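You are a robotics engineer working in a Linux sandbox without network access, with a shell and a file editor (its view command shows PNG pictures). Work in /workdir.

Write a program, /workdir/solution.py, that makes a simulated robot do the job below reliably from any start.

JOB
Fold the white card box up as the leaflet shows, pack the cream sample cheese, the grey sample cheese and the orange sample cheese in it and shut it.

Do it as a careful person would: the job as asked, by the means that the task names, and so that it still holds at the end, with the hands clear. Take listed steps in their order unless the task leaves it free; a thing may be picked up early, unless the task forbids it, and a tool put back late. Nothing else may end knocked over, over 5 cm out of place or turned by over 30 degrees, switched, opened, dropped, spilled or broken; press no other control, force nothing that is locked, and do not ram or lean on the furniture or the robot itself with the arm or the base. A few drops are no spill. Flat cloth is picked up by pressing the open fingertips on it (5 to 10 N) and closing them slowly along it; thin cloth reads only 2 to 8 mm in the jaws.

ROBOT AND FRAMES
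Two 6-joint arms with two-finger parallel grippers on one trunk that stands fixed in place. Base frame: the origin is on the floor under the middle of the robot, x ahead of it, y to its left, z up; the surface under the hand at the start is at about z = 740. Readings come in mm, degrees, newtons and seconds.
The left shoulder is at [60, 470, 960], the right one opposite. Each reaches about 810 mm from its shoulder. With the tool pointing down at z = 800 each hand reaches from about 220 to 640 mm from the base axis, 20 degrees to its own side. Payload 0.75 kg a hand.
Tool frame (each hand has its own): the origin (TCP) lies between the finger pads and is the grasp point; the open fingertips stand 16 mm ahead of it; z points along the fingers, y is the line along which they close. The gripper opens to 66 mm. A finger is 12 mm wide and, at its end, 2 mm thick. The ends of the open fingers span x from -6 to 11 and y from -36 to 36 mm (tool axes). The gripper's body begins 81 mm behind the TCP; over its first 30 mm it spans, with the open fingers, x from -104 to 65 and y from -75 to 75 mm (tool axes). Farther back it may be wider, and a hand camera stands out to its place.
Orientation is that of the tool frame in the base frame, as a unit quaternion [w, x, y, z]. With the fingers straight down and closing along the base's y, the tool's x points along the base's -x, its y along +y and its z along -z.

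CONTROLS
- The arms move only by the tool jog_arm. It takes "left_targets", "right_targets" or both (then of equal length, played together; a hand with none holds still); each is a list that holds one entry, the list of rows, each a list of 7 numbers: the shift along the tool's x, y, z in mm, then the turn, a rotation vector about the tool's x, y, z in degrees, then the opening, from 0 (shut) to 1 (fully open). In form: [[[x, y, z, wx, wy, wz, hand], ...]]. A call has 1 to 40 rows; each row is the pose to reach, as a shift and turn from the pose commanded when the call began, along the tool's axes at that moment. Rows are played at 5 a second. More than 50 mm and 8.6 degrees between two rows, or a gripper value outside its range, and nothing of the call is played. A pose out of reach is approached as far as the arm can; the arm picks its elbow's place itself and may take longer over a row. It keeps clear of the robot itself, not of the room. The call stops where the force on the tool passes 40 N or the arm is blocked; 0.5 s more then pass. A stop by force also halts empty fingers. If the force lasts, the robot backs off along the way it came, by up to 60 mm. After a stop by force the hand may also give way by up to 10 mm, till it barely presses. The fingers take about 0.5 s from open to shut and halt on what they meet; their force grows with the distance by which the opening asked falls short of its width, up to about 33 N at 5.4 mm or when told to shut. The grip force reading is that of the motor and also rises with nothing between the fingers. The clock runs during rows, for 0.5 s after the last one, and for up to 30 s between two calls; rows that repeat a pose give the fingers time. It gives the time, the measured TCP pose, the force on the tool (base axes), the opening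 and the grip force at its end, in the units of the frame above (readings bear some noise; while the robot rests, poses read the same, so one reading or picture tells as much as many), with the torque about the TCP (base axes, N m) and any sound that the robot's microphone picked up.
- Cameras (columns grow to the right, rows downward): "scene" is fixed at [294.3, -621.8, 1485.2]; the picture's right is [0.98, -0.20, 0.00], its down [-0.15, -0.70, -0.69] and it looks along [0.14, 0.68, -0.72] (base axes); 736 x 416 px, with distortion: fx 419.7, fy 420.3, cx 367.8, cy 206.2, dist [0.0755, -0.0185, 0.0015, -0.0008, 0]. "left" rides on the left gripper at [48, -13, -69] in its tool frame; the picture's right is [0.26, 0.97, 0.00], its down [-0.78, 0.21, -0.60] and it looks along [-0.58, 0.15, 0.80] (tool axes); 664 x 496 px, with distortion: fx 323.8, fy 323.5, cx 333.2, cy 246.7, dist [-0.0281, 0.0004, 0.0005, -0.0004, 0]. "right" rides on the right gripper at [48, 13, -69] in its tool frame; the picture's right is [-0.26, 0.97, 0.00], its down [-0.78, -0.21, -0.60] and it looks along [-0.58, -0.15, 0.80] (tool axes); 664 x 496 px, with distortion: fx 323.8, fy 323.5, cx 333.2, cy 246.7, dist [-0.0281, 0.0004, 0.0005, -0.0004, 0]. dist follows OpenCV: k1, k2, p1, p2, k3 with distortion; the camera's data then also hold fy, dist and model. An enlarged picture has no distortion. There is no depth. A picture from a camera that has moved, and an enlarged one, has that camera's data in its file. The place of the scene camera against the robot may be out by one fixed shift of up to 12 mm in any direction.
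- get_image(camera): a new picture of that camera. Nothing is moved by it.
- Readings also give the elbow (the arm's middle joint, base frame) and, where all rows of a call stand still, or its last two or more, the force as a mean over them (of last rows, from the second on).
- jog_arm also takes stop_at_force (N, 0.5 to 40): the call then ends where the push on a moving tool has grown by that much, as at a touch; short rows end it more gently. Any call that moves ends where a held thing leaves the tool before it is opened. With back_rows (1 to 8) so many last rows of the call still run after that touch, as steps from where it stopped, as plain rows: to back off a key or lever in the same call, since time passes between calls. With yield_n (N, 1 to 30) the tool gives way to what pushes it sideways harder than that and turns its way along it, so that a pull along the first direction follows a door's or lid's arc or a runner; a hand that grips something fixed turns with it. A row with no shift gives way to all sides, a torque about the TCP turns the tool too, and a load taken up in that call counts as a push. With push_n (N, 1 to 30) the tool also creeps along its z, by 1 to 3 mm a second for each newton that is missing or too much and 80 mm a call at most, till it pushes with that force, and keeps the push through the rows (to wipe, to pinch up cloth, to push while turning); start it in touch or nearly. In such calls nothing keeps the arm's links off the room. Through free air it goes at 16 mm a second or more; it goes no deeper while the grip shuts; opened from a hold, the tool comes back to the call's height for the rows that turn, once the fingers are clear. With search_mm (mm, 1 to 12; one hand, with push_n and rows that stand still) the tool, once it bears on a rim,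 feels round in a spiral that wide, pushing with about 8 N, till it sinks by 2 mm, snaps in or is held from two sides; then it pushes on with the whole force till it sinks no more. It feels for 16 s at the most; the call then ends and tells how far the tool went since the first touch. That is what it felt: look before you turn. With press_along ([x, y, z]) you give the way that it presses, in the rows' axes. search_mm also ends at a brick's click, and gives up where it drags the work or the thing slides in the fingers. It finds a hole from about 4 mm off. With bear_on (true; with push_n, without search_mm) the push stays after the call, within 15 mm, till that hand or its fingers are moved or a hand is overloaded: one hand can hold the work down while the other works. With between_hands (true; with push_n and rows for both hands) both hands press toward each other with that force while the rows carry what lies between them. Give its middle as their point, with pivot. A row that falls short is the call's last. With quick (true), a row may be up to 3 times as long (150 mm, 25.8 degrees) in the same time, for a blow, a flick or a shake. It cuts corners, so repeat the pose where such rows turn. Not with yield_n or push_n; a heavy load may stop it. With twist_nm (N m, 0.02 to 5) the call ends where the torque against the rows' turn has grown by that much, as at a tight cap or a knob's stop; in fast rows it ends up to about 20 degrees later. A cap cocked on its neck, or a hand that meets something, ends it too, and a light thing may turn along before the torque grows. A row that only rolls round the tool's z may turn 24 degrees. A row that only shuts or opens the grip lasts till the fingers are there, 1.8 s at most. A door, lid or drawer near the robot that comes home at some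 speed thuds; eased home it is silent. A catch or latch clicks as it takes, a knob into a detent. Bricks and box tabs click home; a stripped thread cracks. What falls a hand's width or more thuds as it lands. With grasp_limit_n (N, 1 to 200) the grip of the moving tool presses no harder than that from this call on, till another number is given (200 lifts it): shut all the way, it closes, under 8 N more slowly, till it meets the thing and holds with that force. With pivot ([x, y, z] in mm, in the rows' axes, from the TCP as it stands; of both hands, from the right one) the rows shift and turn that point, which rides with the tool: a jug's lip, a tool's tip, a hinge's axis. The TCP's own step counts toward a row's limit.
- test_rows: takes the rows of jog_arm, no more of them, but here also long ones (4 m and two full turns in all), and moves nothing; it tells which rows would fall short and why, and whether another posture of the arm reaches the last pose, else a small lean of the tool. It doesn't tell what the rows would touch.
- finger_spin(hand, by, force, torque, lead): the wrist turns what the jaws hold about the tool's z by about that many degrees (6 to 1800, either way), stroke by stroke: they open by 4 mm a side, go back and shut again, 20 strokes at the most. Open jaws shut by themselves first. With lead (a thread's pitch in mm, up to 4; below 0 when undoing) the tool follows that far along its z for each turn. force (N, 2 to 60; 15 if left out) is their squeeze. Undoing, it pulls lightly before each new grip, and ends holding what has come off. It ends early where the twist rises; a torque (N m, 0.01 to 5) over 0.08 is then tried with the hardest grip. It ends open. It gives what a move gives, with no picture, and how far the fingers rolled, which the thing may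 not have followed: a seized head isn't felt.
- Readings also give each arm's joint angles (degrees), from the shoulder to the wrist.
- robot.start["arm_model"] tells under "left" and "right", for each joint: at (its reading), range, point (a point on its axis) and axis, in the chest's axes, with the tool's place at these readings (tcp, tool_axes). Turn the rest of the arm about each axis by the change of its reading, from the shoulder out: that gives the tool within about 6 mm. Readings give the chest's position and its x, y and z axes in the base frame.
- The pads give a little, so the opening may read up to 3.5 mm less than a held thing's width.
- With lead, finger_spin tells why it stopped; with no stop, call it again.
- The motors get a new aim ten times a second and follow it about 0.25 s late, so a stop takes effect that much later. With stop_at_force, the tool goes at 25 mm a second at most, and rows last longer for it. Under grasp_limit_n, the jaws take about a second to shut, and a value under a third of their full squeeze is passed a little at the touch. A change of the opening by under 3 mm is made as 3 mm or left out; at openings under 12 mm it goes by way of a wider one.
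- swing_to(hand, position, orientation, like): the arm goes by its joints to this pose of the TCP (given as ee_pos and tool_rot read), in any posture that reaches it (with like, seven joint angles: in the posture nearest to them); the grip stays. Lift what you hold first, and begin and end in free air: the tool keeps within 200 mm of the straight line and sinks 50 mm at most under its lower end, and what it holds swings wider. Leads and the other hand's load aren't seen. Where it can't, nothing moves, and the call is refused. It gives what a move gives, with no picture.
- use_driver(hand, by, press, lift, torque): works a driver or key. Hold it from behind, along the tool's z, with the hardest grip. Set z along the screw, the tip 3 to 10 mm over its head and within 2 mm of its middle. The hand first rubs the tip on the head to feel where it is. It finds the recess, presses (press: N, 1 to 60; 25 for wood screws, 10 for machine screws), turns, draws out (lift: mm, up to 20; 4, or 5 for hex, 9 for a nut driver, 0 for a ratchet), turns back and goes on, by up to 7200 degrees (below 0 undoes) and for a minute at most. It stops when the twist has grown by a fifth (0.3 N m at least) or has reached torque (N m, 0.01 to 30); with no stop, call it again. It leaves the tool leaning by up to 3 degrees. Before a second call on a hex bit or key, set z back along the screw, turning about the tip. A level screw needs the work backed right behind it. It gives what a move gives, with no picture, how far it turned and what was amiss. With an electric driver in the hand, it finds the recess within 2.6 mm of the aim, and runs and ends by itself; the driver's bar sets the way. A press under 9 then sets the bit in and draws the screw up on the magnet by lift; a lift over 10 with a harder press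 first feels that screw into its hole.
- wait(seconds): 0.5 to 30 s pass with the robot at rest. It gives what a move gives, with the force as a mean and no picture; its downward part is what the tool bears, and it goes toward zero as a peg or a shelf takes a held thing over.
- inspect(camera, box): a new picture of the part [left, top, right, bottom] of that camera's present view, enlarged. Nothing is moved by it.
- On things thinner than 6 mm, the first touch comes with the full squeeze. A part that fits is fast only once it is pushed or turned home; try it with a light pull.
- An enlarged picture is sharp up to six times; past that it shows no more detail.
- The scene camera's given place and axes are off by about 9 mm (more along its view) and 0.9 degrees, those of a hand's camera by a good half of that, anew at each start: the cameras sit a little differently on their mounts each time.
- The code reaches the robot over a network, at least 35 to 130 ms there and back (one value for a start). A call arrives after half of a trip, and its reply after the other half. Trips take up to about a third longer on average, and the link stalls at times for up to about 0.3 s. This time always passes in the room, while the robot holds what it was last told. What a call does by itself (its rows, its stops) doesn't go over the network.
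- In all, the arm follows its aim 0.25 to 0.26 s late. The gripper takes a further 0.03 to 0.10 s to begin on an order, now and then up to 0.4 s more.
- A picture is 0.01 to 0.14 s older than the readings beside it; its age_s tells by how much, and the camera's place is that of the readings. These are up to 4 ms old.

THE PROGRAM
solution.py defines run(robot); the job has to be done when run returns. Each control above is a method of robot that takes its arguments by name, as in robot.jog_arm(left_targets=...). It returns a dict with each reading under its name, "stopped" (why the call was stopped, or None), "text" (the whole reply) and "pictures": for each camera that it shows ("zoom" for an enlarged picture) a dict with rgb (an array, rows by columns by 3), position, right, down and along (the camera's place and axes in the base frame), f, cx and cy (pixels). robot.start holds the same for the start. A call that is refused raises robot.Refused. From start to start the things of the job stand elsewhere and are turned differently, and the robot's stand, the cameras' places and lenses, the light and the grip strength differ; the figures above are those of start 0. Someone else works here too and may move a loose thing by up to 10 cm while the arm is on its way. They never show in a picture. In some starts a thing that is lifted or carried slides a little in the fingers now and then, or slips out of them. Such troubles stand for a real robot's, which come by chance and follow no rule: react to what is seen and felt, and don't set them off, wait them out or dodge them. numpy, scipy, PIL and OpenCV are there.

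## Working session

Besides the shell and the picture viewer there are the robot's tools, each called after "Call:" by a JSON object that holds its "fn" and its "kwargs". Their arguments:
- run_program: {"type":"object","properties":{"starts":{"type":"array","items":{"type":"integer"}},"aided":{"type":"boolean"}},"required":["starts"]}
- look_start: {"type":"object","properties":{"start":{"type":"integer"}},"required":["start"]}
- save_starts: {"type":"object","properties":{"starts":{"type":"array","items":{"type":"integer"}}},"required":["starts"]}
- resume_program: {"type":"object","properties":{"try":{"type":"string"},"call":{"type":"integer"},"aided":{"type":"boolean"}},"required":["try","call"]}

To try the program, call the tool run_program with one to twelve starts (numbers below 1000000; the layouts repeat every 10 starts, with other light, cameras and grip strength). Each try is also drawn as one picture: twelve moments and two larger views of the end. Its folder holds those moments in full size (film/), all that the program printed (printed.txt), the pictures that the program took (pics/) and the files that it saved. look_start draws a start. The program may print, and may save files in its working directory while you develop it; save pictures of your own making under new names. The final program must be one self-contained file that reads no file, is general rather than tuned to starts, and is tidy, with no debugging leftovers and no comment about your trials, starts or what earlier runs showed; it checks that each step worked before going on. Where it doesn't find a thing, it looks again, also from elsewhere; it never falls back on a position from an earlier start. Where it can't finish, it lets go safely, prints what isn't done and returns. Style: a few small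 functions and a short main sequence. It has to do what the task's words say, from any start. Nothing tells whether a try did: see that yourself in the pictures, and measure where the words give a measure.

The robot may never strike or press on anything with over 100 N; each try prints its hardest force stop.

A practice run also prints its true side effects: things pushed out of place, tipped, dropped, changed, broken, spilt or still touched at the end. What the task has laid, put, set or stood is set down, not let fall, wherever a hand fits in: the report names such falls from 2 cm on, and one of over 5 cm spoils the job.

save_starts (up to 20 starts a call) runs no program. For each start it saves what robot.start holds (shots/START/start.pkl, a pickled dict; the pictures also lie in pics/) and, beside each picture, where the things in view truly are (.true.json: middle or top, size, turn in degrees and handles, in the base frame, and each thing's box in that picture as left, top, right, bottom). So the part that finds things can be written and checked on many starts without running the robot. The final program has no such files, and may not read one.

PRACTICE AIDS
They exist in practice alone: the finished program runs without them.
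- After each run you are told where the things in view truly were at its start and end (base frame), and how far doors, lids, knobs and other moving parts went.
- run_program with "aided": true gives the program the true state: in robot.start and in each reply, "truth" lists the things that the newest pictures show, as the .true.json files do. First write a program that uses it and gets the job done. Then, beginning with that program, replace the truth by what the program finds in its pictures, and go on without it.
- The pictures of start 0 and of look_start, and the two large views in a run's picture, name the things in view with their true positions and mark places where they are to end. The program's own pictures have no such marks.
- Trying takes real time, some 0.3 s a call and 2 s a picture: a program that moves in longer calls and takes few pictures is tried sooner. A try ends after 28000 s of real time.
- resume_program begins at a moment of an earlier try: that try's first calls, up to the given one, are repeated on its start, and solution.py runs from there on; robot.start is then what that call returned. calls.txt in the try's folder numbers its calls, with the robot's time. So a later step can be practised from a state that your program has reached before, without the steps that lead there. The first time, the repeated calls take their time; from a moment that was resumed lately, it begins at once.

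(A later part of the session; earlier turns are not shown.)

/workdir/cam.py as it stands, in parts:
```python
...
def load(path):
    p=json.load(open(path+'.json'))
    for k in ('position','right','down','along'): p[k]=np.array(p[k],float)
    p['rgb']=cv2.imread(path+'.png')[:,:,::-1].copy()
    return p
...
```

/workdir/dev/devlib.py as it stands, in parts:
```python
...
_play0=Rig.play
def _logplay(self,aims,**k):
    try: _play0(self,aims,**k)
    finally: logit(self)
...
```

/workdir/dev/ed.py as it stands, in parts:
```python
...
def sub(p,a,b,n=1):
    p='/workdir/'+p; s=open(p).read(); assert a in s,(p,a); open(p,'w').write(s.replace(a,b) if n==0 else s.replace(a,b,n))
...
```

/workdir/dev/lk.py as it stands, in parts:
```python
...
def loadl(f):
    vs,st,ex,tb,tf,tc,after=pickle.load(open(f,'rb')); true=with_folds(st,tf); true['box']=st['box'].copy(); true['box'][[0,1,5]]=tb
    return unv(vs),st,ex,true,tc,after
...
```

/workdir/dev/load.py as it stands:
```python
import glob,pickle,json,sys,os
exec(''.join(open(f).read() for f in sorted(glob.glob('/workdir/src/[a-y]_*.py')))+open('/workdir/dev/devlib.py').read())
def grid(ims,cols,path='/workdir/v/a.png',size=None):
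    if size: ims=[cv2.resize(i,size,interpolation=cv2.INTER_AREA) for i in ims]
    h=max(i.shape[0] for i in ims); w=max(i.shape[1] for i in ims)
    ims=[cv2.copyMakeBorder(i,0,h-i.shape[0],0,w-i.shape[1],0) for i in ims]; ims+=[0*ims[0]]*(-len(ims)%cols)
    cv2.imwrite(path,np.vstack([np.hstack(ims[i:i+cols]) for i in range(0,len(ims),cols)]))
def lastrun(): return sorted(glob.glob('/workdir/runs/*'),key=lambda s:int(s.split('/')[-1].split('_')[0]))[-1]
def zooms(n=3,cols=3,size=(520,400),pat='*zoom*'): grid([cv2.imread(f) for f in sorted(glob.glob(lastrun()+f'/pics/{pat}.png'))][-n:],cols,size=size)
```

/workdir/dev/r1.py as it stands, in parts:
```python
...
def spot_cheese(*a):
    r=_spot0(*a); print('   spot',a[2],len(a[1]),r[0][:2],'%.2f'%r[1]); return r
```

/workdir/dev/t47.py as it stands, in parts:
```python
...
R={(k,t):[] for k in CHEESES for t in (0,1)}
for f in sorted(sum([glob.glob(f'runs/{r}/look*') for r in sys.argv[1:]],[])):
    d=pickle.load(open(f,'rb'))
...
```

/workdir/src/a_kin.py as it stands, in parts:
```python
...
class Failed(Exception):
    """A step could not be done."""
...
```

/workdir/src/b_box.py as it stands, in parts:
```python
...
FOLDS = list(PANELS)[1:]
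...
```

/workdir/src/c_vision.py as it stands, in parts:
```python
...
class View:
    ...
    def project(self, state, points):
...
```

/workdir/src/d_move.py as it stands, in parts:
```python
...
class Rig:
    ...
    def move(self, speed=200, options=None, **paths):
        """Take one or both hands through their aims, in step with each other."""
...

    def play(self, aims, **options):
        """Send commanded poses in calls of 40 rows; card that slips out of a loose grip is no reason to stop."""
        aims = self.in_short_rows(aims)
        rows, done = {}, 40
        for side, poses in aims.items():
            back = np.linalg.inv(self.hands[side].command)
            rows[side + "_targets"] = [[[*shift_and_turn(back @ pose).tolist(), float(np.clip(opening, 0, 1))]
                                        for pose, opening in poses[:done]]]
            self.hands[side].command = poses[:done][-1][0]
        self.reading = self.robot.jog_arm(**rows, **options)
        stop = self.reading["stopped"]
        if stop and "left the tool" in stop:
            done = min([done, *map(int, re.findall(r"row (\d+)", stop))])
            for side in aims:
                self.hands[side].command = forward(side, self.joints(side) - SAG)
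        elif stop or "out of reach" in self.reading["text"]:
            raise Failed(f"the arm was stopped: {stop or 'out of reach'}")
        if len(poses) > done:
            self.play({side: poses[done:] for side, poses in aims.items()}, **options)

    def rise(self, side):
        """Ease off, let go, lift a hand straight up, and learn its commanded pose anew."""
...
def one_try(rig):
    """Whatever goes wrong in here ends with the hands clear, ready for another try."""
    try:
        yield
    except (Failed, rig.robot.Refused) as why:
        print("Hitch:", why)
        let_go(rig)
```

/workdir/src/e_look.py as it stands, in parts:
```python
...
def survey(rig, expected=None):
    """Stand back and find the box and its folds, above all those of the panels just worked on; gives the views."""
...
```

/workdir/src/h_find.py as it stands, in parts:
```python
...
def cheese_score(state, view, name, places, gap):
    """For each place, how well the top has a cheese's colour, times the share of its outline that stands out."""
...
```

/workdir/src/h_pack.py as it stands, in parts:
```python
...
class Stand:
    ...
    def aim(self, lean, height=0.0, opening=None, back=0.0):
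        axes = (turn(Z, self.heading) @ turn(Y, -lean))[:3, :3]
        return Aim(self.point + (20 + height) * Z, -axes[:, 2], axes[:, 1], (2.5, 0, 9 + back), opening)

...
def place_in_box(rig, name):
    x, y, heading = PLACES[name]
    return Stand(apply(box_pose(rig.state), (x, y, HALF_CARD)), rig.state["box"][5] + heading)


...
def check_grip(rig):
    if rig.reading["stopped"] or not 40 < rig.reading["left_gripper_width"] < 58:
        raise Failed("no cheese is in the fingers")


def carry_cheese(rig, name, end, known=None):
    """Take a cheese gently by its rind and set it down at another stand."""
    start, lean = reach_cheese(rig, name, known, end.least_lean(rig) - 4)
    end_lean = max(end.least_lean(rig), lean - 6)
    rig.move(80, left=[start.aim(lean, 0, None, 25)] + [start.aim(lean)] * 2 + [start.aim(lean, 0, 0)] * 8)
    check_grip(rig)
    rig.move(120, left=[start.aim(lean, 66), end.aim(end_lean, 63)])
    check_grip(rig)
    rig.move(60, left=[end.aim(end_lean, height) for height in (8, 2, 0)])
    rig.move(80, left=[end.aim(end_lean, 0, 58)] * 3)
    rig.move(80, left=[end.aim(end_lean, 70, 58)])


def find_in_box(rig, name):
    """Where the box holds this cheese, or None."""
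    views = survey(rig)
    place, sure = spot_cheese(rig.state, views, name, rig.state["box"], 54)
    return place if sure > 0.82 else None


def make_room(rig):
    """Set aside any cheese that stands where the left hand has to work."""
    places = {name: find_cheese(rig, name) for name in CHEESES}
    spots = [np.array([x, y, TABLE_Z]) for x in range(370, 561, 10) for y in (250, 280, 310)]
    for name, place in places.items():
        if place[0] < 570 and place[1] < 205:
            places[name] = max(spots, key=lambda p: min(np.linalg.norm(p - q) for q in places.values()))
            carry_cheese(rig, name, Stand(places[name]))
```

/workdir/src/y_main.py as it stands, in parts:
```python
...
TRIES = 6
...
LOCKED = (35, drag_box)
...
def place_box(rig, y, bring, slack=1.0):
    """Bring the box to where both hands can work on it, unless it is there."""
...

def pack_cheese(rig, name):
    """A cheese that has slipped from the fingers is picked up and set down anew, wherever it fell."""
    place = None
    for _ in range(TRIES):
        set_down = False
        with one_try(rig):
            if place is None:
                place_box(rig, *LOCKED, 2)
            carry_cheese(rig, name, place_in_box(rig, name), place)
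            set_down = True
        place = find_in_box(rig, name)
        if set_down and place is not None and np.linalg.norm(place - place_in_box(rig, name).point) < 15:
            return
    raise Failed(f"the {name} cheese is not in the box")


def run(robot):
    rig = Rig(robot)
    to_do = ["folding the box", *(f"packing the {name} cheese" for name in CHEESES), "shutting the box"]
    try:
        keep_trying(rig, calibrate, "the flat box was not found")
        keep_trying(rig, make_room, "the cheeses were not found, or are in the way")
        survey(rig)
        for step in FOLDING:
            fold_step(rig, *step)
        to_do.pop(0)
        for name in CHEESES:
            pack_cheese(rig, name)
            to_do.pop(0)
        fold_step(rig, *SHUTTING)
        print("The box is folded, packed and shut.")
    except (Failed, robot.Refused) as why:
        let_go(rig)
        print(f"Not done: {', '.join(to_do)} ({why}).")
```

Call:
{"fn": "resume_program", "kwargs": {"try": "064_start23", "call": 555, "aided": true}}

```text
start 23: the program ran to its end; ended at 1330 s after 79 calls; force stops 0; side effects: none; picture: runs/068_start23/film.png
truly, at the start (base frame, mm): white card box middle [489.0, -54.0, 741.0], turned 177.0 degrees; cream sample cheese middle [584.0, 215.0, 759.0], turned 175.0 degrees; white card box inside top [489.0, -56.0, 743.0], turned 177.0 degrees; grey sample cheese middle [468.0, 230.0, 758.0], turned -5.0 degrees; orange sample cheese middle [588.0, 322.0, 757.0], turned 119.0 degrees; white card box right side middle [388.0, -49.0, 741.0], turned to -0.0 degrees (shut 90.0, open 0.0); white card box right back ear middle [382.0, -154.0, 741.0], turned to 0.0 degrees (shut 90.0, open 0.0); white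 card box back wall middle [483.0, -160.0, 741.0], turned to -0.0 degrees (shut 90.0, open 0.0); white card box right front ear middle [394.0, 59.0, 741.0], turned to -0.0 degrees (shut 90.0, open 0.0); white card box right lid wing middle [387.0, -259.0, 741.0], turned to 0.0 degrees (shut 90.0, open 0.0); white card box front wall middle [495.0, 52.0, 741.0], turned to -0.0 degrees (shut 90.0, open 0.0); white card box lid middle [478.0, -261.0, 741.0], turned to 0.0 degrees (shut 90.0, open 0.0); white card box wall top middle [496.0, 80.0, 741.0], turned to -0.0 degrees (shut 90.0, open 0.0); white card box left side middle [590.0, -60.0, 741.0], turned to -0.0 degrees (shut 90.0, open 0.0); white card box inner wall middle [498.0, 107.0, 741.0], turned to 0.0 degrees (shut 90.0, open 0.0); white card box left back ear middle [584.0, -165.0, 741.0], turned to 0.0 degrees (shut 90.0, open 0.0)
truly, at the end (base frame, mm): white card box wall top middle [388.0, 112.0, 791.0], turned to 83.7 degrees (shut 90.0, open 0.0); white card box front wall middle [388.0, 115.0, 766.0], turned to 89.4 degrees (shut 90.0, open 0.0); white card box inner wall middle [388.0, 108.0, 767.0], turned to 95.5 degrees (shut 90.0, open 0.0); white card box lid flap middle [389.0, 104.0, 764.0], turned to 85.6 degrees (shut 90.0, open 0.0); white card box right side middle [317.0, 28.0, 766.0], turned to 89.6 degrees (shut 90.0, open 0.0); white card box right lid wing middle [323.0, 24.0, 768.0], turned to 93.3 degrees (shut 90.0, open 0.0); white card box lid middle [394.0, 27.0, 787.0], turned to 94.2 degrees (shut 90.0, open 0.0); white card box left lid wing middle [463.0, 35.0, 768.0], turned to 98.0 degrees (shut 90.0, open 0.0); white card box left side middle [470.0, 39.0, 766.0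], turned to 89.6 degrees (shut 90.0, open 0.0); white card box right back ear middle [350.0, -48.0, 766.0], turned to 90.5 degrees (shut 90.0, open 0.0); white card box back wall middle [400.0, -48.0, 766.0], turned to 88.2 degrees (shut 90.0, open 0.0)
truly, parts that move: white card box right side turns from 90 (shut) to 0 (open) degrees: -0 at the start, -0 to 89.6 on the way, 89.6 at the end; white card box right back ear turns from 90 (shut) to 0 (open) degrees: 0 at the start, 0 to 91.3 on the way, 90.5 at the end; white card box back wall turns from 90 (shut) to 0 (open) degrees: -0 at the start, -0 to 90.5 on the way, 88.2 at the end; white card box right front ear turns from 90 (shut) to 0 (open) degrees: -0 at the start, -0 to 89.6 on the way, 89.6 at the end; white card box right lid wing turns from 90 (shut) to 0 (open) degrees: 0 at the start, 0 to 93.4 on the way, 93.3 at the end; white card box front wall turns from 90 (shut) to 0 (open) degrees: -0 at the start, -0 to 90.5 on the way, 89.4 at the end; white card box lid turns from 90 (shut) to 0 (open) degrees: 0 at the start, -0.2 to 94.2 on the way, 94.2 at the end; white card box wall top turns from 90 (shut) to 0 (open) degrees: -0 at the start, -0 to 83.7 on the way, 83.7 at the end
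[560] let go t=1155 394,35,4 s+=89 be+=90 rim=82 inner=97 front=90 back=40 be-=87 s-=89 w+=98 w-=93
   spot grey 5 [437.    28.98] 0.97
[437.    28.98 740.  ]
   spot grey 5 [426.1   11.64] 0.79
None [432.17   7.12 743.  ]
   spot orange 1 [596. 320.] 1.82
   spot orange 1 [592. 321.] 1.90
   spot orange 1 [592. 321.] 1.90
   spot orange 5 [396.96  53.93] 1.32
[610] orange [-5. 29. 18.]; [634] 398,34,5 back=86/88 lid=97/94;
```

```bash
cd /workdir && cat > dev/t46.py <<'EOF'
exec(open('/workdir/dev/lk.py').read())
fs=sorted(glob.glob('runs/068_start23/look*')); print(fs)
ims=[]
for f in fs[:2]:
    vs,st,ex,true,tc,after=loadl(f); p,s=spot_cheese(after,vs,'grey',after['box'],54); print(tc['grey'],p,s,[round(float(cheese_score(after,v,'grey',p[None]+18*Z,4)[0]),2) for v in vs], after['box'])
    for v in vs:
        im=cv2.resize(v.lens['rgb'][...,::-1],None,fx=3,fy=3,interpolation=cv2.INTER_CUBIC); c=(v.project(after,p[None]+18*Z)[0]*3).astype(int)
        for q in v.project(after,np.array([p+(20*np.cos(a),20*np.sin(a),38) for a in np.arange(0,6.3,.5)])): cv2.circle(im,tuple((q*3+1).astype(int)),1,(0,255,0),-1)
        im=cv2.copyMakeBorder(im,150,150,150,150,0); ims.append(im[c[1]:c[1]+300,c[0]:c[0]+300])
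grid(ims,5,size=(280,280))
EOF
python3 dev/t46.py
```

```text
['runs/068_start23/look_571.pkl', 'runs/068_start23/look_588.pkl', 'runs/068_start23/look_610.pkl', 'runs/068_start23/look_614.pkl', 'runs/068_start23/look_634.pkl']
[428.0, 31.0, 761.0] [437.    28.98 740.  ] 0.9682895291376596 [0.63, 0.36, 0.45, 0.75, 0.71] [399.    32.98 741.5    0.     0.     4.43]
[421.0, 9.0, 761.0] [426.1   11.64 740.  ] 0.7878700671019205 [0.46, 0.43, 0.54, 0.46, 0.7] [399.1   32.64 741.5    0.     0.     4.43]
```

View /workdir/v/a.png

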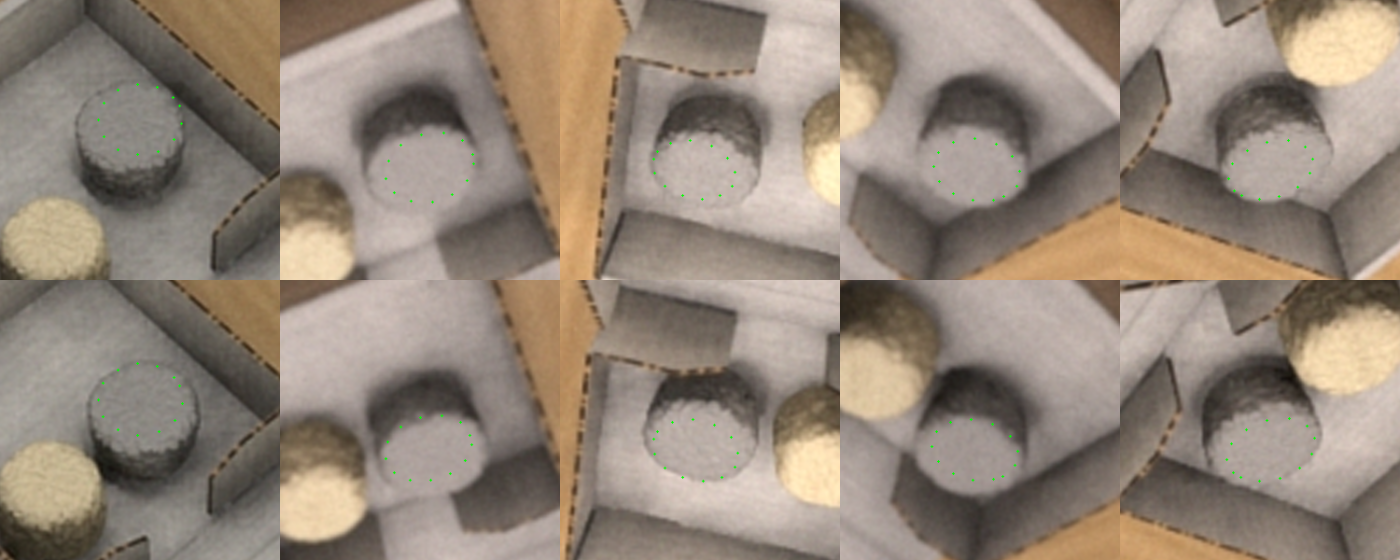

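```bash
cd /workdir && python3 - <<'EOF'
exec(open('dev/ed.py').read())
f='src/h_pack.py'
s=open(f).read(); a=s.index('def find_in_box'); b=s.index('def make_room'); open(f,'w').write(s[:a]+s[b:])
sub(f,'''    if rig.reading["stopped"] or not 40''','''    if not 40''')
sub(f,'''    rig.move(120, left=[start.aim(lean, 66), end.aim(end_lean, 63)])
    check_grip(rig)
    rig.move(60, left=[end.aim(end_lean, height) for height in (8, 2, 0)])
''','''    rig.move(120, {"laden": True}, left=[start.aim(lean, 66), end.aim(end_lean, 63)])
    check_grip(rig)
    rig.move(60, {"laden": True}, left=[end.aim(end_lean, height) for height in (8, 2, 0)])
    check_grip(rig)
''')
f='src/d_move.py'
sub(f,'''    def play(self, aims, **options):
        """Send commanded poses in calls of 40 rows; card that slips out of a loose grip is no reason to stop."""''','''    def play(self, aims, laden=False, **options):
        """Send commanded poses in calls of 40 rows; card may slip out of a loose grip, but a load may not."""''')
sub(f,'''if stop and "left the tool" in stop:''','''if stop and "left the tool" in stop and not laden:''')
sub(f,'''in aims.items()}, **options)

    def rise''','''in aims.items()}, laden, **options)

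    def rise''')
f='src/y_main.py'
s=open(f).read(); a=s.index('def pack_cheese'); b=s.index('def run(')
open(f,'w').write(s[:a]+'''def pack_cheese(rig, name):
    """A cheese that has slipped is set down anew; a faint sighting in the box counts once it is not found elsewhere."""
    known = None
    for enough in np.linspace(0.88, 0.68, TRIES):
        set_down = False
        with one_try(rig):
            if known is None:
                place_box(rig, *LOCKED, 2)
            carry_cheese(rig, name, place_in_box(rig, name), known)
            set_down = True
        views = survey(rig)
        place, sure = spot_cheese(rig.state, views, name, place_in_box(rig, name).point, 6)
        if set_down and sure > 0.7:
            return
        place, sure = spot_cheese(rig.state, views, name, rig.state["box"], 54)
        known = place if sure > enough else None
    raise Failed(f"the {name} cheese is not in the box")


'''+s[b:])
EOF
sed -i 's/^def _logplay(self,aims,\*\*k):/def _logplay(self,aims,*a,**k):/; s/try: _play0(self,aims,\*\*k)/try: _play0(self,aims,*a,**k)/' dev/devlib.py
cat > dev/t51.py <<'EOF'
exec(open('/workdir/dev/lk.py').read())
R={0:[],1:[]}
for f in sorted(sum([glob.glob(f'runs/{r}/look*') for r in sys.argv[1:]],[])):
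    d=pickle.load(open(f,'rb'))
    if d[6]['folds'][FOLDS.index('back')]<20 or d[6]['folds'][FOLDS.index('lid')]>20 or len(d[0])<5: continue
    vs,st,ex,true,tc,after=loadl(f)
    if 'grey' not in tc or tc.get('orange',(0,999))[1]<120: continue
    p=place_in_box(type("R",(),{"state":after}),'grey').point
    R[int(np.linalg.norm((p-tc['grey'])[:2])<18)].append(round(float(spot_cheese(after,vs,'grey',p,6)[1]),2))
print(sorted(R[0]),sorted(R[1]))
EOF
python3 dev/t51.py '061*' '064*' '068*'; cp -r src old/src_ctx10a; ./mk.py dev/f0.py
```

```text
[0.35, 0.37, 0.37, 0.37, 0.38, 0.39, 0.39, 0.4, 0.4, 0.4, 0.41, 0.41, 0.42, 0.42, 0.42, 0.42, 0.43, 0.43, 0.43, 0.43, 0.44, 0.44, 0.44, 0.45, 0.46, 0.46, 0.47, 0.48, 0.48, 0.49, 0.49, 0.49, 0.5, 0.52, 0.57, 0.6, 0.62, 0.64, 0.64, 0.64, 0.65, 0.66, 0.68] [0.79, 0.91, 0.93, 0.95, 1.01, 1.01, 1.02, 1.04, 1.05, 1.05, 1.08, 1.08, 1.08, 1.09, 1.09, 1.09, 1.1, 1.1, 1.1, 1.11, 1.12]
```

Call:
{"fn": "run_program", "kwargs": {"starts": [30,31,32,33,34,35,36,37,38,39], "aided": true}}

```text
start 30: the program ran to its end; ended at 1449 s after 603 calls; force stops 0; side effects: none; picture: runs/069_start30/film.png
truly, at the start (base frame, mm): white card box middle [449.0, 17.0, 741.0], turned 172.0 degrees; cream sample cheese middle [337.0, 265.0, 759.0], turned 144.0 degrees; white card box inside top [448.0, 15.0, 743.0], turned 172.0 degrees; grey sample cheese middle [674.0, 209.0, 758.0], turned 148.0 degrees; orange sample cheese middle [491.0, 255.0, 757.0], turned -140.0 degrees; white card box right back ear middle [334.0, -74.0, 741.0], turned to 0.0 degrees (shut 90.0, open 0.0); white card box right side middle [348.0, 31.0, 741.0], turned to -0.0 degrees (shut 90.0, open 0.0); white card box right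 lid wing middle [330.0, -179.0, 741.0], turned to 0.0 degrees (shut 90.0, open 0.0); white card box back wall middle [434.0, -89.0, 741.0], turned to -0.0 degrees (shut 90.0, open 0.0); white card box right front ear middle [363.0, 137.0, 741.0], turned to -0.0 degrees (shut 90.0, open 0.0); white card box lid middle [420.0, -189.0, 741.0], turned to 0.0 degrees (shut 90.0, open 0.0); white card box front wall middle [463.0, 122.0, 741.0], turned to -0.0 degrees (shut 90.0, open 0.0); white card box wall top middle [467.0, 149.0, 741.0], turned to -0.0 degrees (shut 90.0, open 0.0); white card box left back ear middle [534.0, -102.0, 741.0], turned to 0.0 degrees (shut 90.0, open 0.0); white card box left side middle [549.0, 3.0, 741.0], turned to -0.0 degrees (shut 90.0, open 0.0); white card box inner wall middle [471.0, 177.0, 741.0], turned to 0.0 degrees (shut 90.0, open 0.0)
truly, at the end (base frame, mm): white card box middle [407.0, 23.0, 741.0], turned -180.0 degrees; white card box wall top middle [406.0, 101.0, 791.0], turned to 89.1 degrees (shut 90.0, open 0.0); white card box right front ear middle [359.0, 101.0, 766.0], turned to 89.6 degrees (shut 90.0, open 0.0); white card box front wall middle [406.0, 105.0, 766.0], turned to 89.4 degrees (shut 90.0, open 0.0); white card box inner wall middle [406.0, 98.0, 766.0], turned to 90.5 degrees (shut 90.0, open 0.0); white card box lid flap middle [406.0, 93.0, 764.0], turned to 84.6 degrees (shut 90.0, open 0.0); white card box right side middle [330.0, 22.0, 766.0], turned to 89.6 degrees (shut 90.0, open 0.0); white card box right lid wing middle [336.0, 18.0, 768.0], turned to 92.7 degrees (shut 90.0, open 0.0); white card box lid middle [407.0, 16.0, 787.0], turned to 94.7 degrees (shut 90.0, open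 0.0); white card box left lid wing middle [477.0, 19.0, 768.0], turned to 95.6 degrees (shut 90.0, open 0.0); white card box left side middle [483.0, 23.0, 766.0], turned to 89.6 degrees (shut 90.0, open 0.0); white card box back wall middle [407.0, -60.0, 766.0], turned to 87.7 degrees (shut 90.0, open 0.0)
truly, parts that move: white card box right back ear turns from 90 (shut) to 0 (open) degrees: 0 at the start, -27.8 to 172 on the way, 89.8 at the end; white card box right side turns from 90 (shut) to 0 (open) degrees: -0 at the start, -0 to 146.1 on the way, 89.6 at the end; white card box right lid wing turns from 90 (shut) to 0 (open) degrees: 0 at the start, 0 to 160.1 on the way, 92.7 at the end; white card box back wall turns from 90 (shut) to 0 (open) degrees: -0 at the start, -1.3 to 90.6 on the way, 87.7 at the end; white card box right front ear turns from 90 (shut) to 0 (open) degrees: -0 at the start, -27.9 to 156.3 on the way, 89.6 at the end; white card box lid turns from 90 (shut) to 0 (open) degrees: 0 at the start, -0.3 to 94.7 on the way, 94.7 at the end; white card box front wall turns from 90 (shut) to 0 (open) degrees: -0 at the start, -0.2 to 92.1 on the way, 89.4 at the end; white card box wall top turns from 90 (shut) to 0 (open) degrees: -0 at the start, -0 to 109.2 on the way, 89.1 at the end
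cal off [2.2 1.1 0.4]
[129] 401,-74,-6 s+=84/84; [179] 408,-73,1 s-=87/87; [202] 409,-74,1 be-=90/91; [225] 408,-76,0 be+=90/91; [248] 409,-75,0 fe-=83/84; [271] 408,-73,2 fe+=82/82; [310] 409,-71,1 rim=63/64 inner=12/12; [341] 411,-69,0 front=48/48; [374] 414,-68,-1 front=88/89 rim=92/88 inner=96/91;   [429] LOOK True [1. 0. 0.] 0.68 1497 w+:116/96
[429] 412,30,-2 w+=116/96; [461] 409,31,0 w-=91/93; [493] 410,28,0 flap=56/56; [517] 412,26,0 back=39/40; [537] cream [-33. -27.  20.]; [559] grey [ 28. -30.  20.]; [579] orange [-3. 23. 18.]; [603] 410,27,1 back=85/88 lid=98/95; The box is folded, packed and shut.

start 31: the program ran to its end; ended at 1229 s after 585 calls; force stops 0; side effects: none; picture: runs/069_start31/film.png
truly, at the start (base frame, mm): white card box middle [393.0, -31.0, 741.0], turned 175.0 degrees; cream sample cheese middle [346.0, 221.0, 759.0], turned -56.0 degrees; white card box inside top [393.0, -32.0, 743.0], turned 175.0 degrees; grey sample cheese middle [591.0, 218.0, 758.0], turned 105.0 degrees; orange sample cheese middle [614.0, 326.0, 757.0], turned -135.0 degrees; white card box right side middle [292.0, -22.0, 741.0], turned to -0.0 degrees (shut 90.0, open 0.0); white card box back wall middle [384.0, -137.0, 741.0], turned to -0.0 degrees (shut 90.0, open 0.0); white card box right back ear middle [284.0, -127.0, 741.0], turned to 0.0 degrees (shut 90.0, open 0.0); white card box front wall middle [402.0, 75.0, 741.0], turned to -0.0 degrees (shut 90.0, open 0.0); white card box right front ear middle [302.0, 85.0, 741.0], turned to -0.0 degrees (shut 90.0, open 0.0); white card box left side middle [494.0, -39.0, 741.0], turned to -0.0 degrees (shut 90.0, open 0.0); white card box wall top middle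 [405.0, 103.0, 741.0], turned to -0.0 degrees (shut 90.0, open 0.0); white card box left back ear middle [485.0, -145.0, 741.0], turned to 0.0 degrees (shut 90.0, open 0.0); white card box inner wall middle [407.0, 130.0, 741.0], turned to 0.0 degrees (shut 90.0, open 0.0); white card box left front ear middle [503.0, 68.0, 741.0], turned to -0.0 degrees (shut 90.0, open 0.0); white card box lid middle [376.0, -237.0, 741.0], turned to 0.0 degrees (shut 90.0, open 0.0)
truly, at the end (base frame, mm): white card box middle [407.0, -74.0, 741.0], turned -180.0 degrees; cream sample cheese middle [346.0, 221.0, 759.0], turned -56.0 degrees; white card box inside top [408.0, -75.0, 743.0], turned -180.0 degrees; grey sample cheese middle [591.0, 218.0, 758.0], turned 105.0 degrees; orange sample cheese middle [614.0, 326.0, 757.0], turned -135.0 degrees; white card box inner wall middle [407.0, 34.0, 814.0], turned to -0.6 degrees (shut 90.0, open 0.0); white card box wall top middle [407.0, 35.0, 786.0], turned to 35.5 degrees (shut 90.0, open 0.0); white card box right front ear middle [350.0, 7.0, 774.0], turned to 84.6 degrees (shut 90.0, open 0.0); white card box front wall middle [407.0, 21.0, 762.0], turned to 56.7 degrees (shut 90.0, open 0.0); white card box left front ear middle [465.0, 8.0, 775.0], turned to 83.6 degrees (shut 90.0, open 0.0); white card box right side middle [323.0, -74.0, 765.0], turned to 71.3 degrees (shut 90.0, open 0.0); white card box right back ear middle [350.0, -153.0, 773.0], turned to 89.2 degrees (shut 90.0, open 0.0); white card box left side middle [493.0, -73.0, 765.0], turned to 69.3 degrees (shut 90.0, open 0.0); white card box left back ear middle [467.0, -152.0, 774.0], turned to 89.1 degrees (shut 90.0, open 0.0); white card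 box lid flap middle [409.0, -377.0, 742.0], turned to 0.3 degrees (shut 90.0, open 0.0); white card box back wall middle [408.0, -180.0, 741.0], turned to -0.0 degrees (shut 90.0, open 0.0)
truly, parts that move: white card box right side turns from 90 (shut) to 0 (open) degrees: -0 at the start, -0 to 146.2 on the way, 71.3 at the end; white card box back wall turns from 90 (shut) to 0 (open) degrees: -0 at the start, -0.7 to 3.3 on the way, -0 at the end; white card box right back ear turns from 90 (shut) to 0 (open) degrees: 0 at the start, -27.9 to 172 on the way, 89.2 at the end; white card box front wall turns from 90 (shut) to 0 (open) degrees: -0 at the start, -0.2 to 100.6 on the way, 56.7 at the end; white card box right front ear turns from 90 (shut) to 0 (open) degrees: -0 at the start, -12.7 to 157.6 on the way, 84.6 at the end; white card box left side turns from 90 (shut) to 0 (open) degrees: -0 at the start, -0 to 143.4 on the way, 69.3 at the end; white card box wall top turns from 90 (shut) to 0 (open) degrees: -0 at the start, -0 to 78.6 on the way, 35.5 at the end; white card box left back ear turns from 90 (shut) to 0 (open) degrees: 0 at the start, -20.4 to 172 on the way, 89.1 at the end
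cal off [0.4 1.2 0.3]
[114] 393,-74,-9 s+=86/86; [182] 402,-76,-2 s-=87/87; [205] 403,-77,-2 be-=89/90; [228] 403,-79,-3 be+=90/90; [251] 404,-78,-3 fe-=83/85; [274] 402,-76,-2 fe+=84/84; [313] 396,-89,-6 rim=53/45 inner=3/11; [380] 411,-71,0 front=51/52; Hitch: the inner wall's edge is caught in the fingers
Hitch: the inner wall's edge is caught in the fingers
Hitch: the inner wall's edge is caught in the fingers
Hitch: the inner wall's edge is caught in the fingers
Hitch: the inner wall's edge is caught in the fingers
Hitch: the inner wall's edge is caught in the fingers
[581] 408,-73,1 front=57/57 rim=40/36 inner=-7/-1; Not done: folding the box, packing the cream cheese, packing the grey cheese, packing the orange cheese, shutting the box (these panels are not folded: ['front', 'rim', 'inner']).

start 32: the program ran to its end; ended at 1407 s after 598 calls; force stops 0; side effects: none; picture: runs/069_start32/film.png
truly, at the start (base frame, mm): white card box middle [441.0, 24.0, 741.0], turned -162.0 degrees; cream sample cheese middle [352.0, 282.0, 759.0], turned 102.0 degrees; white card box inside top [442.0, 23.0, 743.0], turned -162.0 degrees; grey sample cheese middle [445.0, 251.0, 758.0], turned -130.0 degrees; orange sample cheese middle [605.0, 263.0, 757.0], turned -51.0 degrees; white card box inner wall middle [391.0, 178.0, 741.0], turned to 0.0 degrees (shut 90.0, open 0.0); white card box right side middle [345.0, -7.0, 741.0], turned to -0.0 degrees (shut 90.0, open 0.0); white card box right front ear middle [312.0, 95.0, 741.0], turned to -0.0 degrees (shut 90.0, open 0.0); white card box wall top middle [400.0, 152.0, 741.0], turned to -0.0 degrees (shut 90.0, open 0.0); white card box left front ear middle [504.0, 158.0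, 741.0], turned to -0.0 degrees (shut 90.0, open 0.0); white card box right back ear middle [378.0, -108.0, 741.0], turned to 0.0 degrees (shut 90.0, open 0.0); white card box front wall middle [408.0, 125.0, 741.0], turned to -0.0 degrees (shut 90.0, open 0.0); white card box back wall middle [474.0, -77.0, 741.0], turned to -0.0 degrees (shut 90.0, open 0.0); white card box right lid wing middle [421.0, -204.0, 741.0], turned to 0.0 degrees (shut 90.0, open 0.0); white card box left side middle [537.0, 56.0, 741.0], turned to -0.0 degrees (shut 90.0, open 0.0); white card box lid middle [506.0, -173.0, 741.0], turned to 0.0 degrees (shut 90.0, open 0.0)
truly, at the end (base frame, mm): white card box middle [401.0, 29.0, 741.0], turned 178.0 degrees; white card box wall top middle [403.0, 108.0, 791.0], turned to 89.1 degrees (shut 90.0, open 0.0); white card box right front ear middle [356.0, 109.0, 766.0], turned to 89.6 degrees (shut 90.0, open 0.0); white card box front wall middle [403.0, 111.0, 766.0], turned to 89.4 degrees (shut 90.0, open 0.0); white card box inner wall middle [403.0, 104.0, 766.0], turned to 90.2 degrees (shut 90.0, open 0.0); white card box lid flap middle [403.0, 99.0, 764.0], turned to 84.8 degrees (shut 90.0, open 0.0); white card box right side middle [324.0, 31.0, 766.0], turned to 89.7 degrees (shut 90.0, open 0.0); white card box right lid wing middle [330.0, 27.0, 768.0], turned to 94.1 degrees (shut 90.0, open 0.0); white card box lid middle [401.0, 22.0, 787.0], turned to 94.8 degrees (shut 90.0, open 0.0); white card box left lid wing middle [471.0, 23.0, 768.0], turned to 94.6 degrees (shut 90.0, open 0.0); white card box left side middle [478.0, 27.0, 766.0], turned to 89.7 degrees (shut 90.0, open 0.0); white card box back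 wall middle [399.0, -53.0, 766.0], turned to 87.6 degrees (shut 90.0, open 0.0)
truly, parts that move: white card box inner wall turns from 90 (shut) to 0 (open) degrees: 0 at the start, -0.2 to 103.1 on the way, 90.2 at the end; white card box right side turns from 90 (shut) to 0 (open) degrees: -0 at the start, -0 to 146.5 on the way, 89.7 at the end; white card box right front ear turns from 90 (shut) to 0 (open) degrees: -0 at the start, -27.9 to 155.1 on the way, 89.6 at the end; white card box wall top turns from 90 (shut) to 0 (open) degrees: -0 at the start, -0 to 111.5 on the way, 89.1 at the end; white card box left front ear turns from 90 (shut) to 0 (open) degrees: -0 at the start, -14.5 to 155 on the way, 89.6 at the end; white card box right back ear turns from 90 (shut) to 0 (open) degrees: 0 at the start, -27.9 to 172 on the way, 89.4 at the end; white card box front wall turns from 90 (shut) to 0 (open) degrees: -0 at the start, -0.1 to 92.3 on the way, 89.4 at the end; white card box back wall turns from 90 (shut) to 0 (open) degrees: -0 at the start, -1.2 to 90.5 on the way, 87.6 at the end
cal off [ 8.9 -5.4 -0. ]
[132] 400,-78,-1 s+=85/84; [164] 405,-79,1 s-=86/87; [187] 407,-80,1 be-=88/90; [210] 405,-82,0 be+=89/90; [233] 406,-80,0 fe-=82/83; [256] 406,-78,1 fe+=82/82; [295] 408,-77,1 rim=64/65 inner=13/11; [326] 409,-76,0 front=49/48; [359] 410,-76,0 front=88/89 rim=90/88 inner=94/91;   [414] LOOK True [-1. -0. -1.] 0.71 1438 w+:116/95
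[414] 411,29,-3 w+=116/95; [451] 409,28,-2 w-=92/94; [488] 408,28,-2 flap=56/55; [512] 411,25,-1 back=39/40; [532] cream [-39. -21.  20.]; [552] grey [ 20. -22.  20.]; [574] orange [-9. 30. 18.];   [598] LOOK True [-0.  4.  0.] 0.65 1178 
[598] 410,28,-2 back=83/88 lid=99/95; The box is folded, packed and shut.

start 33: the program ran to its end; ended at 1411 s after 609 calls; force stops 0; side effects: none; picture: runs/069_start33/film.png
truly, at the start (base frame, mm): white card box middle [489.0, -54.0, 741.0], turned 177.0 degrees; cream sample cheese middle [584.0, 215.0, 759.0], turned 175.0 degrees; white card box inside top [489.0, -56.0, 743.0], turned 177.0 degrees; grey sample cheese middle [468.0, 230.0, 758.0], turned -5.0 degrees; orange sample cheese middle [588.0, 322.0, 757.0], turned 119.0 degrees; white card box right side middle [388.0, -49.0, 741.0], turned to -0.0 degrees (shut 90.0, open 0.0); white card box right back ear middle [382.0, -154.0, 741.0], turned to 0.0 degrees (shut 90.0, open 0.0); white card box right front ear middle [394.0, 59.0, 741.0], turned to -0.0 degrees (shut 90.0, open 0.0); white card box back wall middle [483.0, -160.0, 741.0], turned to -0.0 degrees (shut 90.0, open 0.0); white card box right lid wing middle [387.0, -259.0, 741.0], turned to 0.0 degrees (shut 90.0, open 0.0); white card box front wall middle [495.0, 52.0, 741.0], turned to -0.0 degrees (shut 90.0, open 0.0); white card box wall top middle [496.0, 80.0, 741.0], turned to -0.0 degrees (shut 90.0, open 0.0); white card box lid middle [478.0, -261.0, 741.0], turned to 0.0 degrees (shut 90.0, open 0.0); white card box inner wall middle [498.0, 107.0, 741.0], turned to 0.0 degrees (shut 90.0, open 0.0); white card box left side middle [590.0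, -60.0, 741.0], turned to -0.0 degrees (shut 90.0, open 0.0); white card box left back ear middle [584.0, -165.0, 741.0], turned to 0.0 degrees (shut 90.0, open 0.0)
truly, at the end (base frame, mm): white card box wall top middle [390.0, 113.0, 791.0], turned to 87.3 degrees (shut 90.0, open 0.0); white card box front wall middle [390.0, 116.0, 766.0], turned to 89.4 degrees (shut 90.0, open 0.0); white card box inner wall middle [391.0, 109.0, 767.0], turned to 91.9 degrees (shut 90.0, open 0.0); white card box lid flap middle [391.0, 104.0, 764.0], turned to 84.9 degrees (shut 90.0, open 0.0); white card box right side middle [320.0, 29.0, 766.0], turned to 89.7 degrees (shut 90.0, open 0.0); white card box right lid wing middle [326.0, 24.0, 768.0], turned to 92.7 degrees (shut 90.0, open 0.0); white card box lid middle [397.0, 27.0, 787.0], turned to 94.8 degrees (shut 90.0, open 0.0); white card box left lid wing middle [467.0, 35.0, 768.0], turned to 94.6 degrees (shut 90.0, open 0.0); white card box left side middle [473.0, 40.0, 766.0], turned to 89.7 degrees (shut 90.0, open 0.0); white card box right back ear middle [353.0, -47.0, 766.0], turned to 90.0 degrees (shut 90.0, open 0.0); white card box back wall middle [403.0, -48.0, 766.0], turned to 87.6 degrees (shut 90.0, open 0.0)
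truly, parts that move: white card box right side turns from 90 (shut) to 0 (open) degrees: -0 at the start, -0 to 145.9 on the way, 89.7 at the end; white card box right back ear turns from 90 (shut) to 0 (open) degrees: 0 at the start, -27.3 to 172 on the way, 90 at the end; white card box right front ear turns from 90 (shut) to 0 (open) degrees: -0 at the start, -27.3 to 155.8 on the way, 89.6 at the end; white card box back wall turns from 90 (shut) to 0 (open) degrees: -0 at the start, -1.1 to 90.6 on the way, 87.6 at the end; white card box right lid wing turns from 90 (shut) to 0 (open) degrees: 0 at the start, 0 to 160.6 on the way, 92.7 at the end; white card box front wall turns from 90 (shut) to 0 (open) degrees: -0 at the start, -0.2 to 92.5 on the way, 89.4 at the end; white card box wall top turns from 90 (shut) to 0 (open) degrees: -0 at the start, -0.6 to 109.9 on the way, 87.3 at the end; white card box lid turns from 90 (shut) to 0 (open) degrees: 0 at the start, -0.7 to 94.8 on the way, 94.8 at the end
cal off [ 4.4 -1.6  0.2]
[132] 397,-76,-4 s+=85/85; [164] 404,-77,-2 s-=86/87; [187] 404,-78,-2 be-=89/90; [210] 404,-80,-3 be+=91/91; [233] 405,-79,-3 fe-=82/82; [256] 404,-77,-2 fe+=82/82; [295] 406,-74,-3 rim=63/64 inner=12/12; [326] 407,-73,-3 front=51/50; [359] 410,-75,-4 front=89/89 rim=98/86 inner=89/93;   [419] LOOK True [ 0. -0. -0.] 0.71 1421 w+:120/95
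[419] 414,30,-4 w+=120/95; [469] 400,35,5 w-=91/93; [501] 400,34,5 flap=58/56; [525] 400,33,5 back=34/36; [545] cream [-40. -23.  20.]; [565] grey [ 26. -26.  20.]; [585] orange [-6. 28. 18.]; [609] 401,33,4 back=89/88 lid=95/95; The box is folded, packed and shut.

start 34: the program ran to its end; ended at 1450 s after 661 calls; force stops 0; side effects: none; picture: runs/069_start34/film.png
truly, at the start (base frame, mm): white card box middle [446.0, 40.0, 741.0], turned 177.0 degrees; cream sample cheese middle [622.0, 210.0, 759.0], turned 12.0 degrees; white card box inside top [446.0, 39.0, 743.0], turned 177.0 degrees; grey sample cheese middle [498.0, 277.0, 758.0], turned 162.0 degrees; orange sample cheese middle [295.0, 308.0, 757.0], turned 56.0 degrees; white card box right back ear middle [339.0, -59.0, 741.0], turned to 0.0 degrees (shut 90.0, open 0.0); white card box right side middle [345.0, 46.0, 741.0], turned to -0.0 degrees (shut 90.0, open 0.0); white card box back wall middle [440.0, -66.0, 741.0], turned to -0.0 degrees (shut 90.0, open 0.0); white card box right lid wing middle [343.0, -164.0, 741.0], turned to 0.0 degrees (shut 90.0, open 0.0); white card box lid middle [434.0, -167.0, 741.0], turned to 0.0 degrees (shut 90.0, open 0.0); white card box right front ear middle [352.0, 154.0, 741.0], turned to -0.0 degrees (shut 90.0, open 0.0); white card box left back ear middle [541.0, -71.0, 741.0], turned to 0.0 degrees (shut 90.0, open 0.0); white card box front wall middle [453.0, 147.0, 741.0], turned to -0.0 degrees (shut 90.0, open 0.0); white card box left side middle [547.0, 34.0, 741.0], turned to -0.0 degrees (shut 90.0, open 0.0); white card box inner wall middle [456.0, 202.0, 741.0], turned to 0.0 degrees (shut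 90.0, open 0.0); white card box wall top middle [454.0, 174.0, 741.0], turned to -0.0 degrees (shut 90.0, open 0.0)
truly, at the end (base frame, mm): white card box wall top middle [395.0, 113.0, 790.0], turned to 90.9 degrees (shut 90.0, open 0.0); white card box front wall middle [395.0, 117.0, 766.0], turned to 89.4 degrees (shut 90.0, open 0.0); white card box inner wall middle [396.0, 110.0, 766.0], turned to 88.7 degrees (shut 90.0, open 0.0); white card box lid flap middle [396.0, 105.0, 764.0], turned to 84.4 degrees (shut 90.0, open 0.0); white card box right side middle [327.0, 28.0, 766.0], turned to 89.6 degrees (shut 90.0, open 0.0); white card box right lid wing middle [333.0, 24.0, 768.0], turned to 93.8 degrees (shut 90.0, open 0.0); white card box lid middle [404.0, 28.0, 787.0], turned to 94.8 degrees (shut 90.0, open 0.0); white card box left lid wing middle [474.0, 37.0, 768.0], turned to 93.0 degrees (shut 90.0, open 0.0); white card box left side middle [479.0, 42.0, 766.0], turned to 89.6 degrees (shut 90.0, open 0.0); white card box right back ear middle [362.0, -48.0, 766.0], turned to 89.5 degrees (shut 90.0, open 0.0); white card box back wall middle [411.0, -47.0, 766.0], turned to 87.6 degrees (shut 90.0, open 0.0)
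truly, parts that move: white card box right back ear turns from 90 (shut) to 0 (open) degrees: 0 at the start, -25.1 to 172 on the way, 89.5 at the end; white card box right side turns from 90 (shut) to 0 (open) degrees: -0 at the start, -0 to 145.1 on the way, 89.6 at the end; white card box back wall turns from 90 (shut) to 0 (open) degrees: -0 at the start, -1.2 to 90.5 on the way, 87.6 at the end; white card box right lid wing turns from 90 (shut) to 0 (open) degrees: 0 at the start, 0 to 162.3 on the way, 93.8 at the end; white card box lid turns from 90 (shut) to 0 (open) degrees: 0 at the start, -0.3 to 94.8 on the way, 94.8 at the end; white card box right front ear turns from 90 (shut) to 0 (open) degrees: -0 at the start, -25.2 to 154 on the way, 89.6 at the end; white card box left back ear turns from 90 (shut) to 0 (open) degrees: 0 at the start, -13.9 to 172 on the way, 89.4 at the end; white card box front wall turns from 90 (shut) to 0 (open) degrees: -0 at the start, -0.2 to 91.5 on the way, 89.4 at the end
cal off [-0.3 -5.1 -1. ]
[134] 401,-77,-8 s+=84/84; [184] 405,-76,-2 s-=86/87; [207] 405,-77,-2 be-=91/91; [230] 403,-80,-4 be+=90/91; [253] 404,-78,-4 fe-=80/82; [276] 403,-77,-3 fe+=83/84; [315] 405,-76,-4 rim=65/68 inner=14/12; [346] 405,-75,-4 front=49/49; [381] 407,-77,-5 front=87/89 rim=92/89 inner=96/90; Hitch: the box has moved
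[482] 407,31,2 w+=93/93; [519] 402,35,4 w-=92/94; [551] 403,32,4 flap=57/56; [575] 404,31,5 back=36/36; [597] cream [-34. -23.  20.]; [617] grey [ 33. -24.  20.]; [637] orange [ 0. 29. 18.];   [661] LOOK True [ 0.  4. -0.] 0.65 1185 
[661] 403,34,5 back=84/88 lid=98/95; The box is folded, packed and shut.

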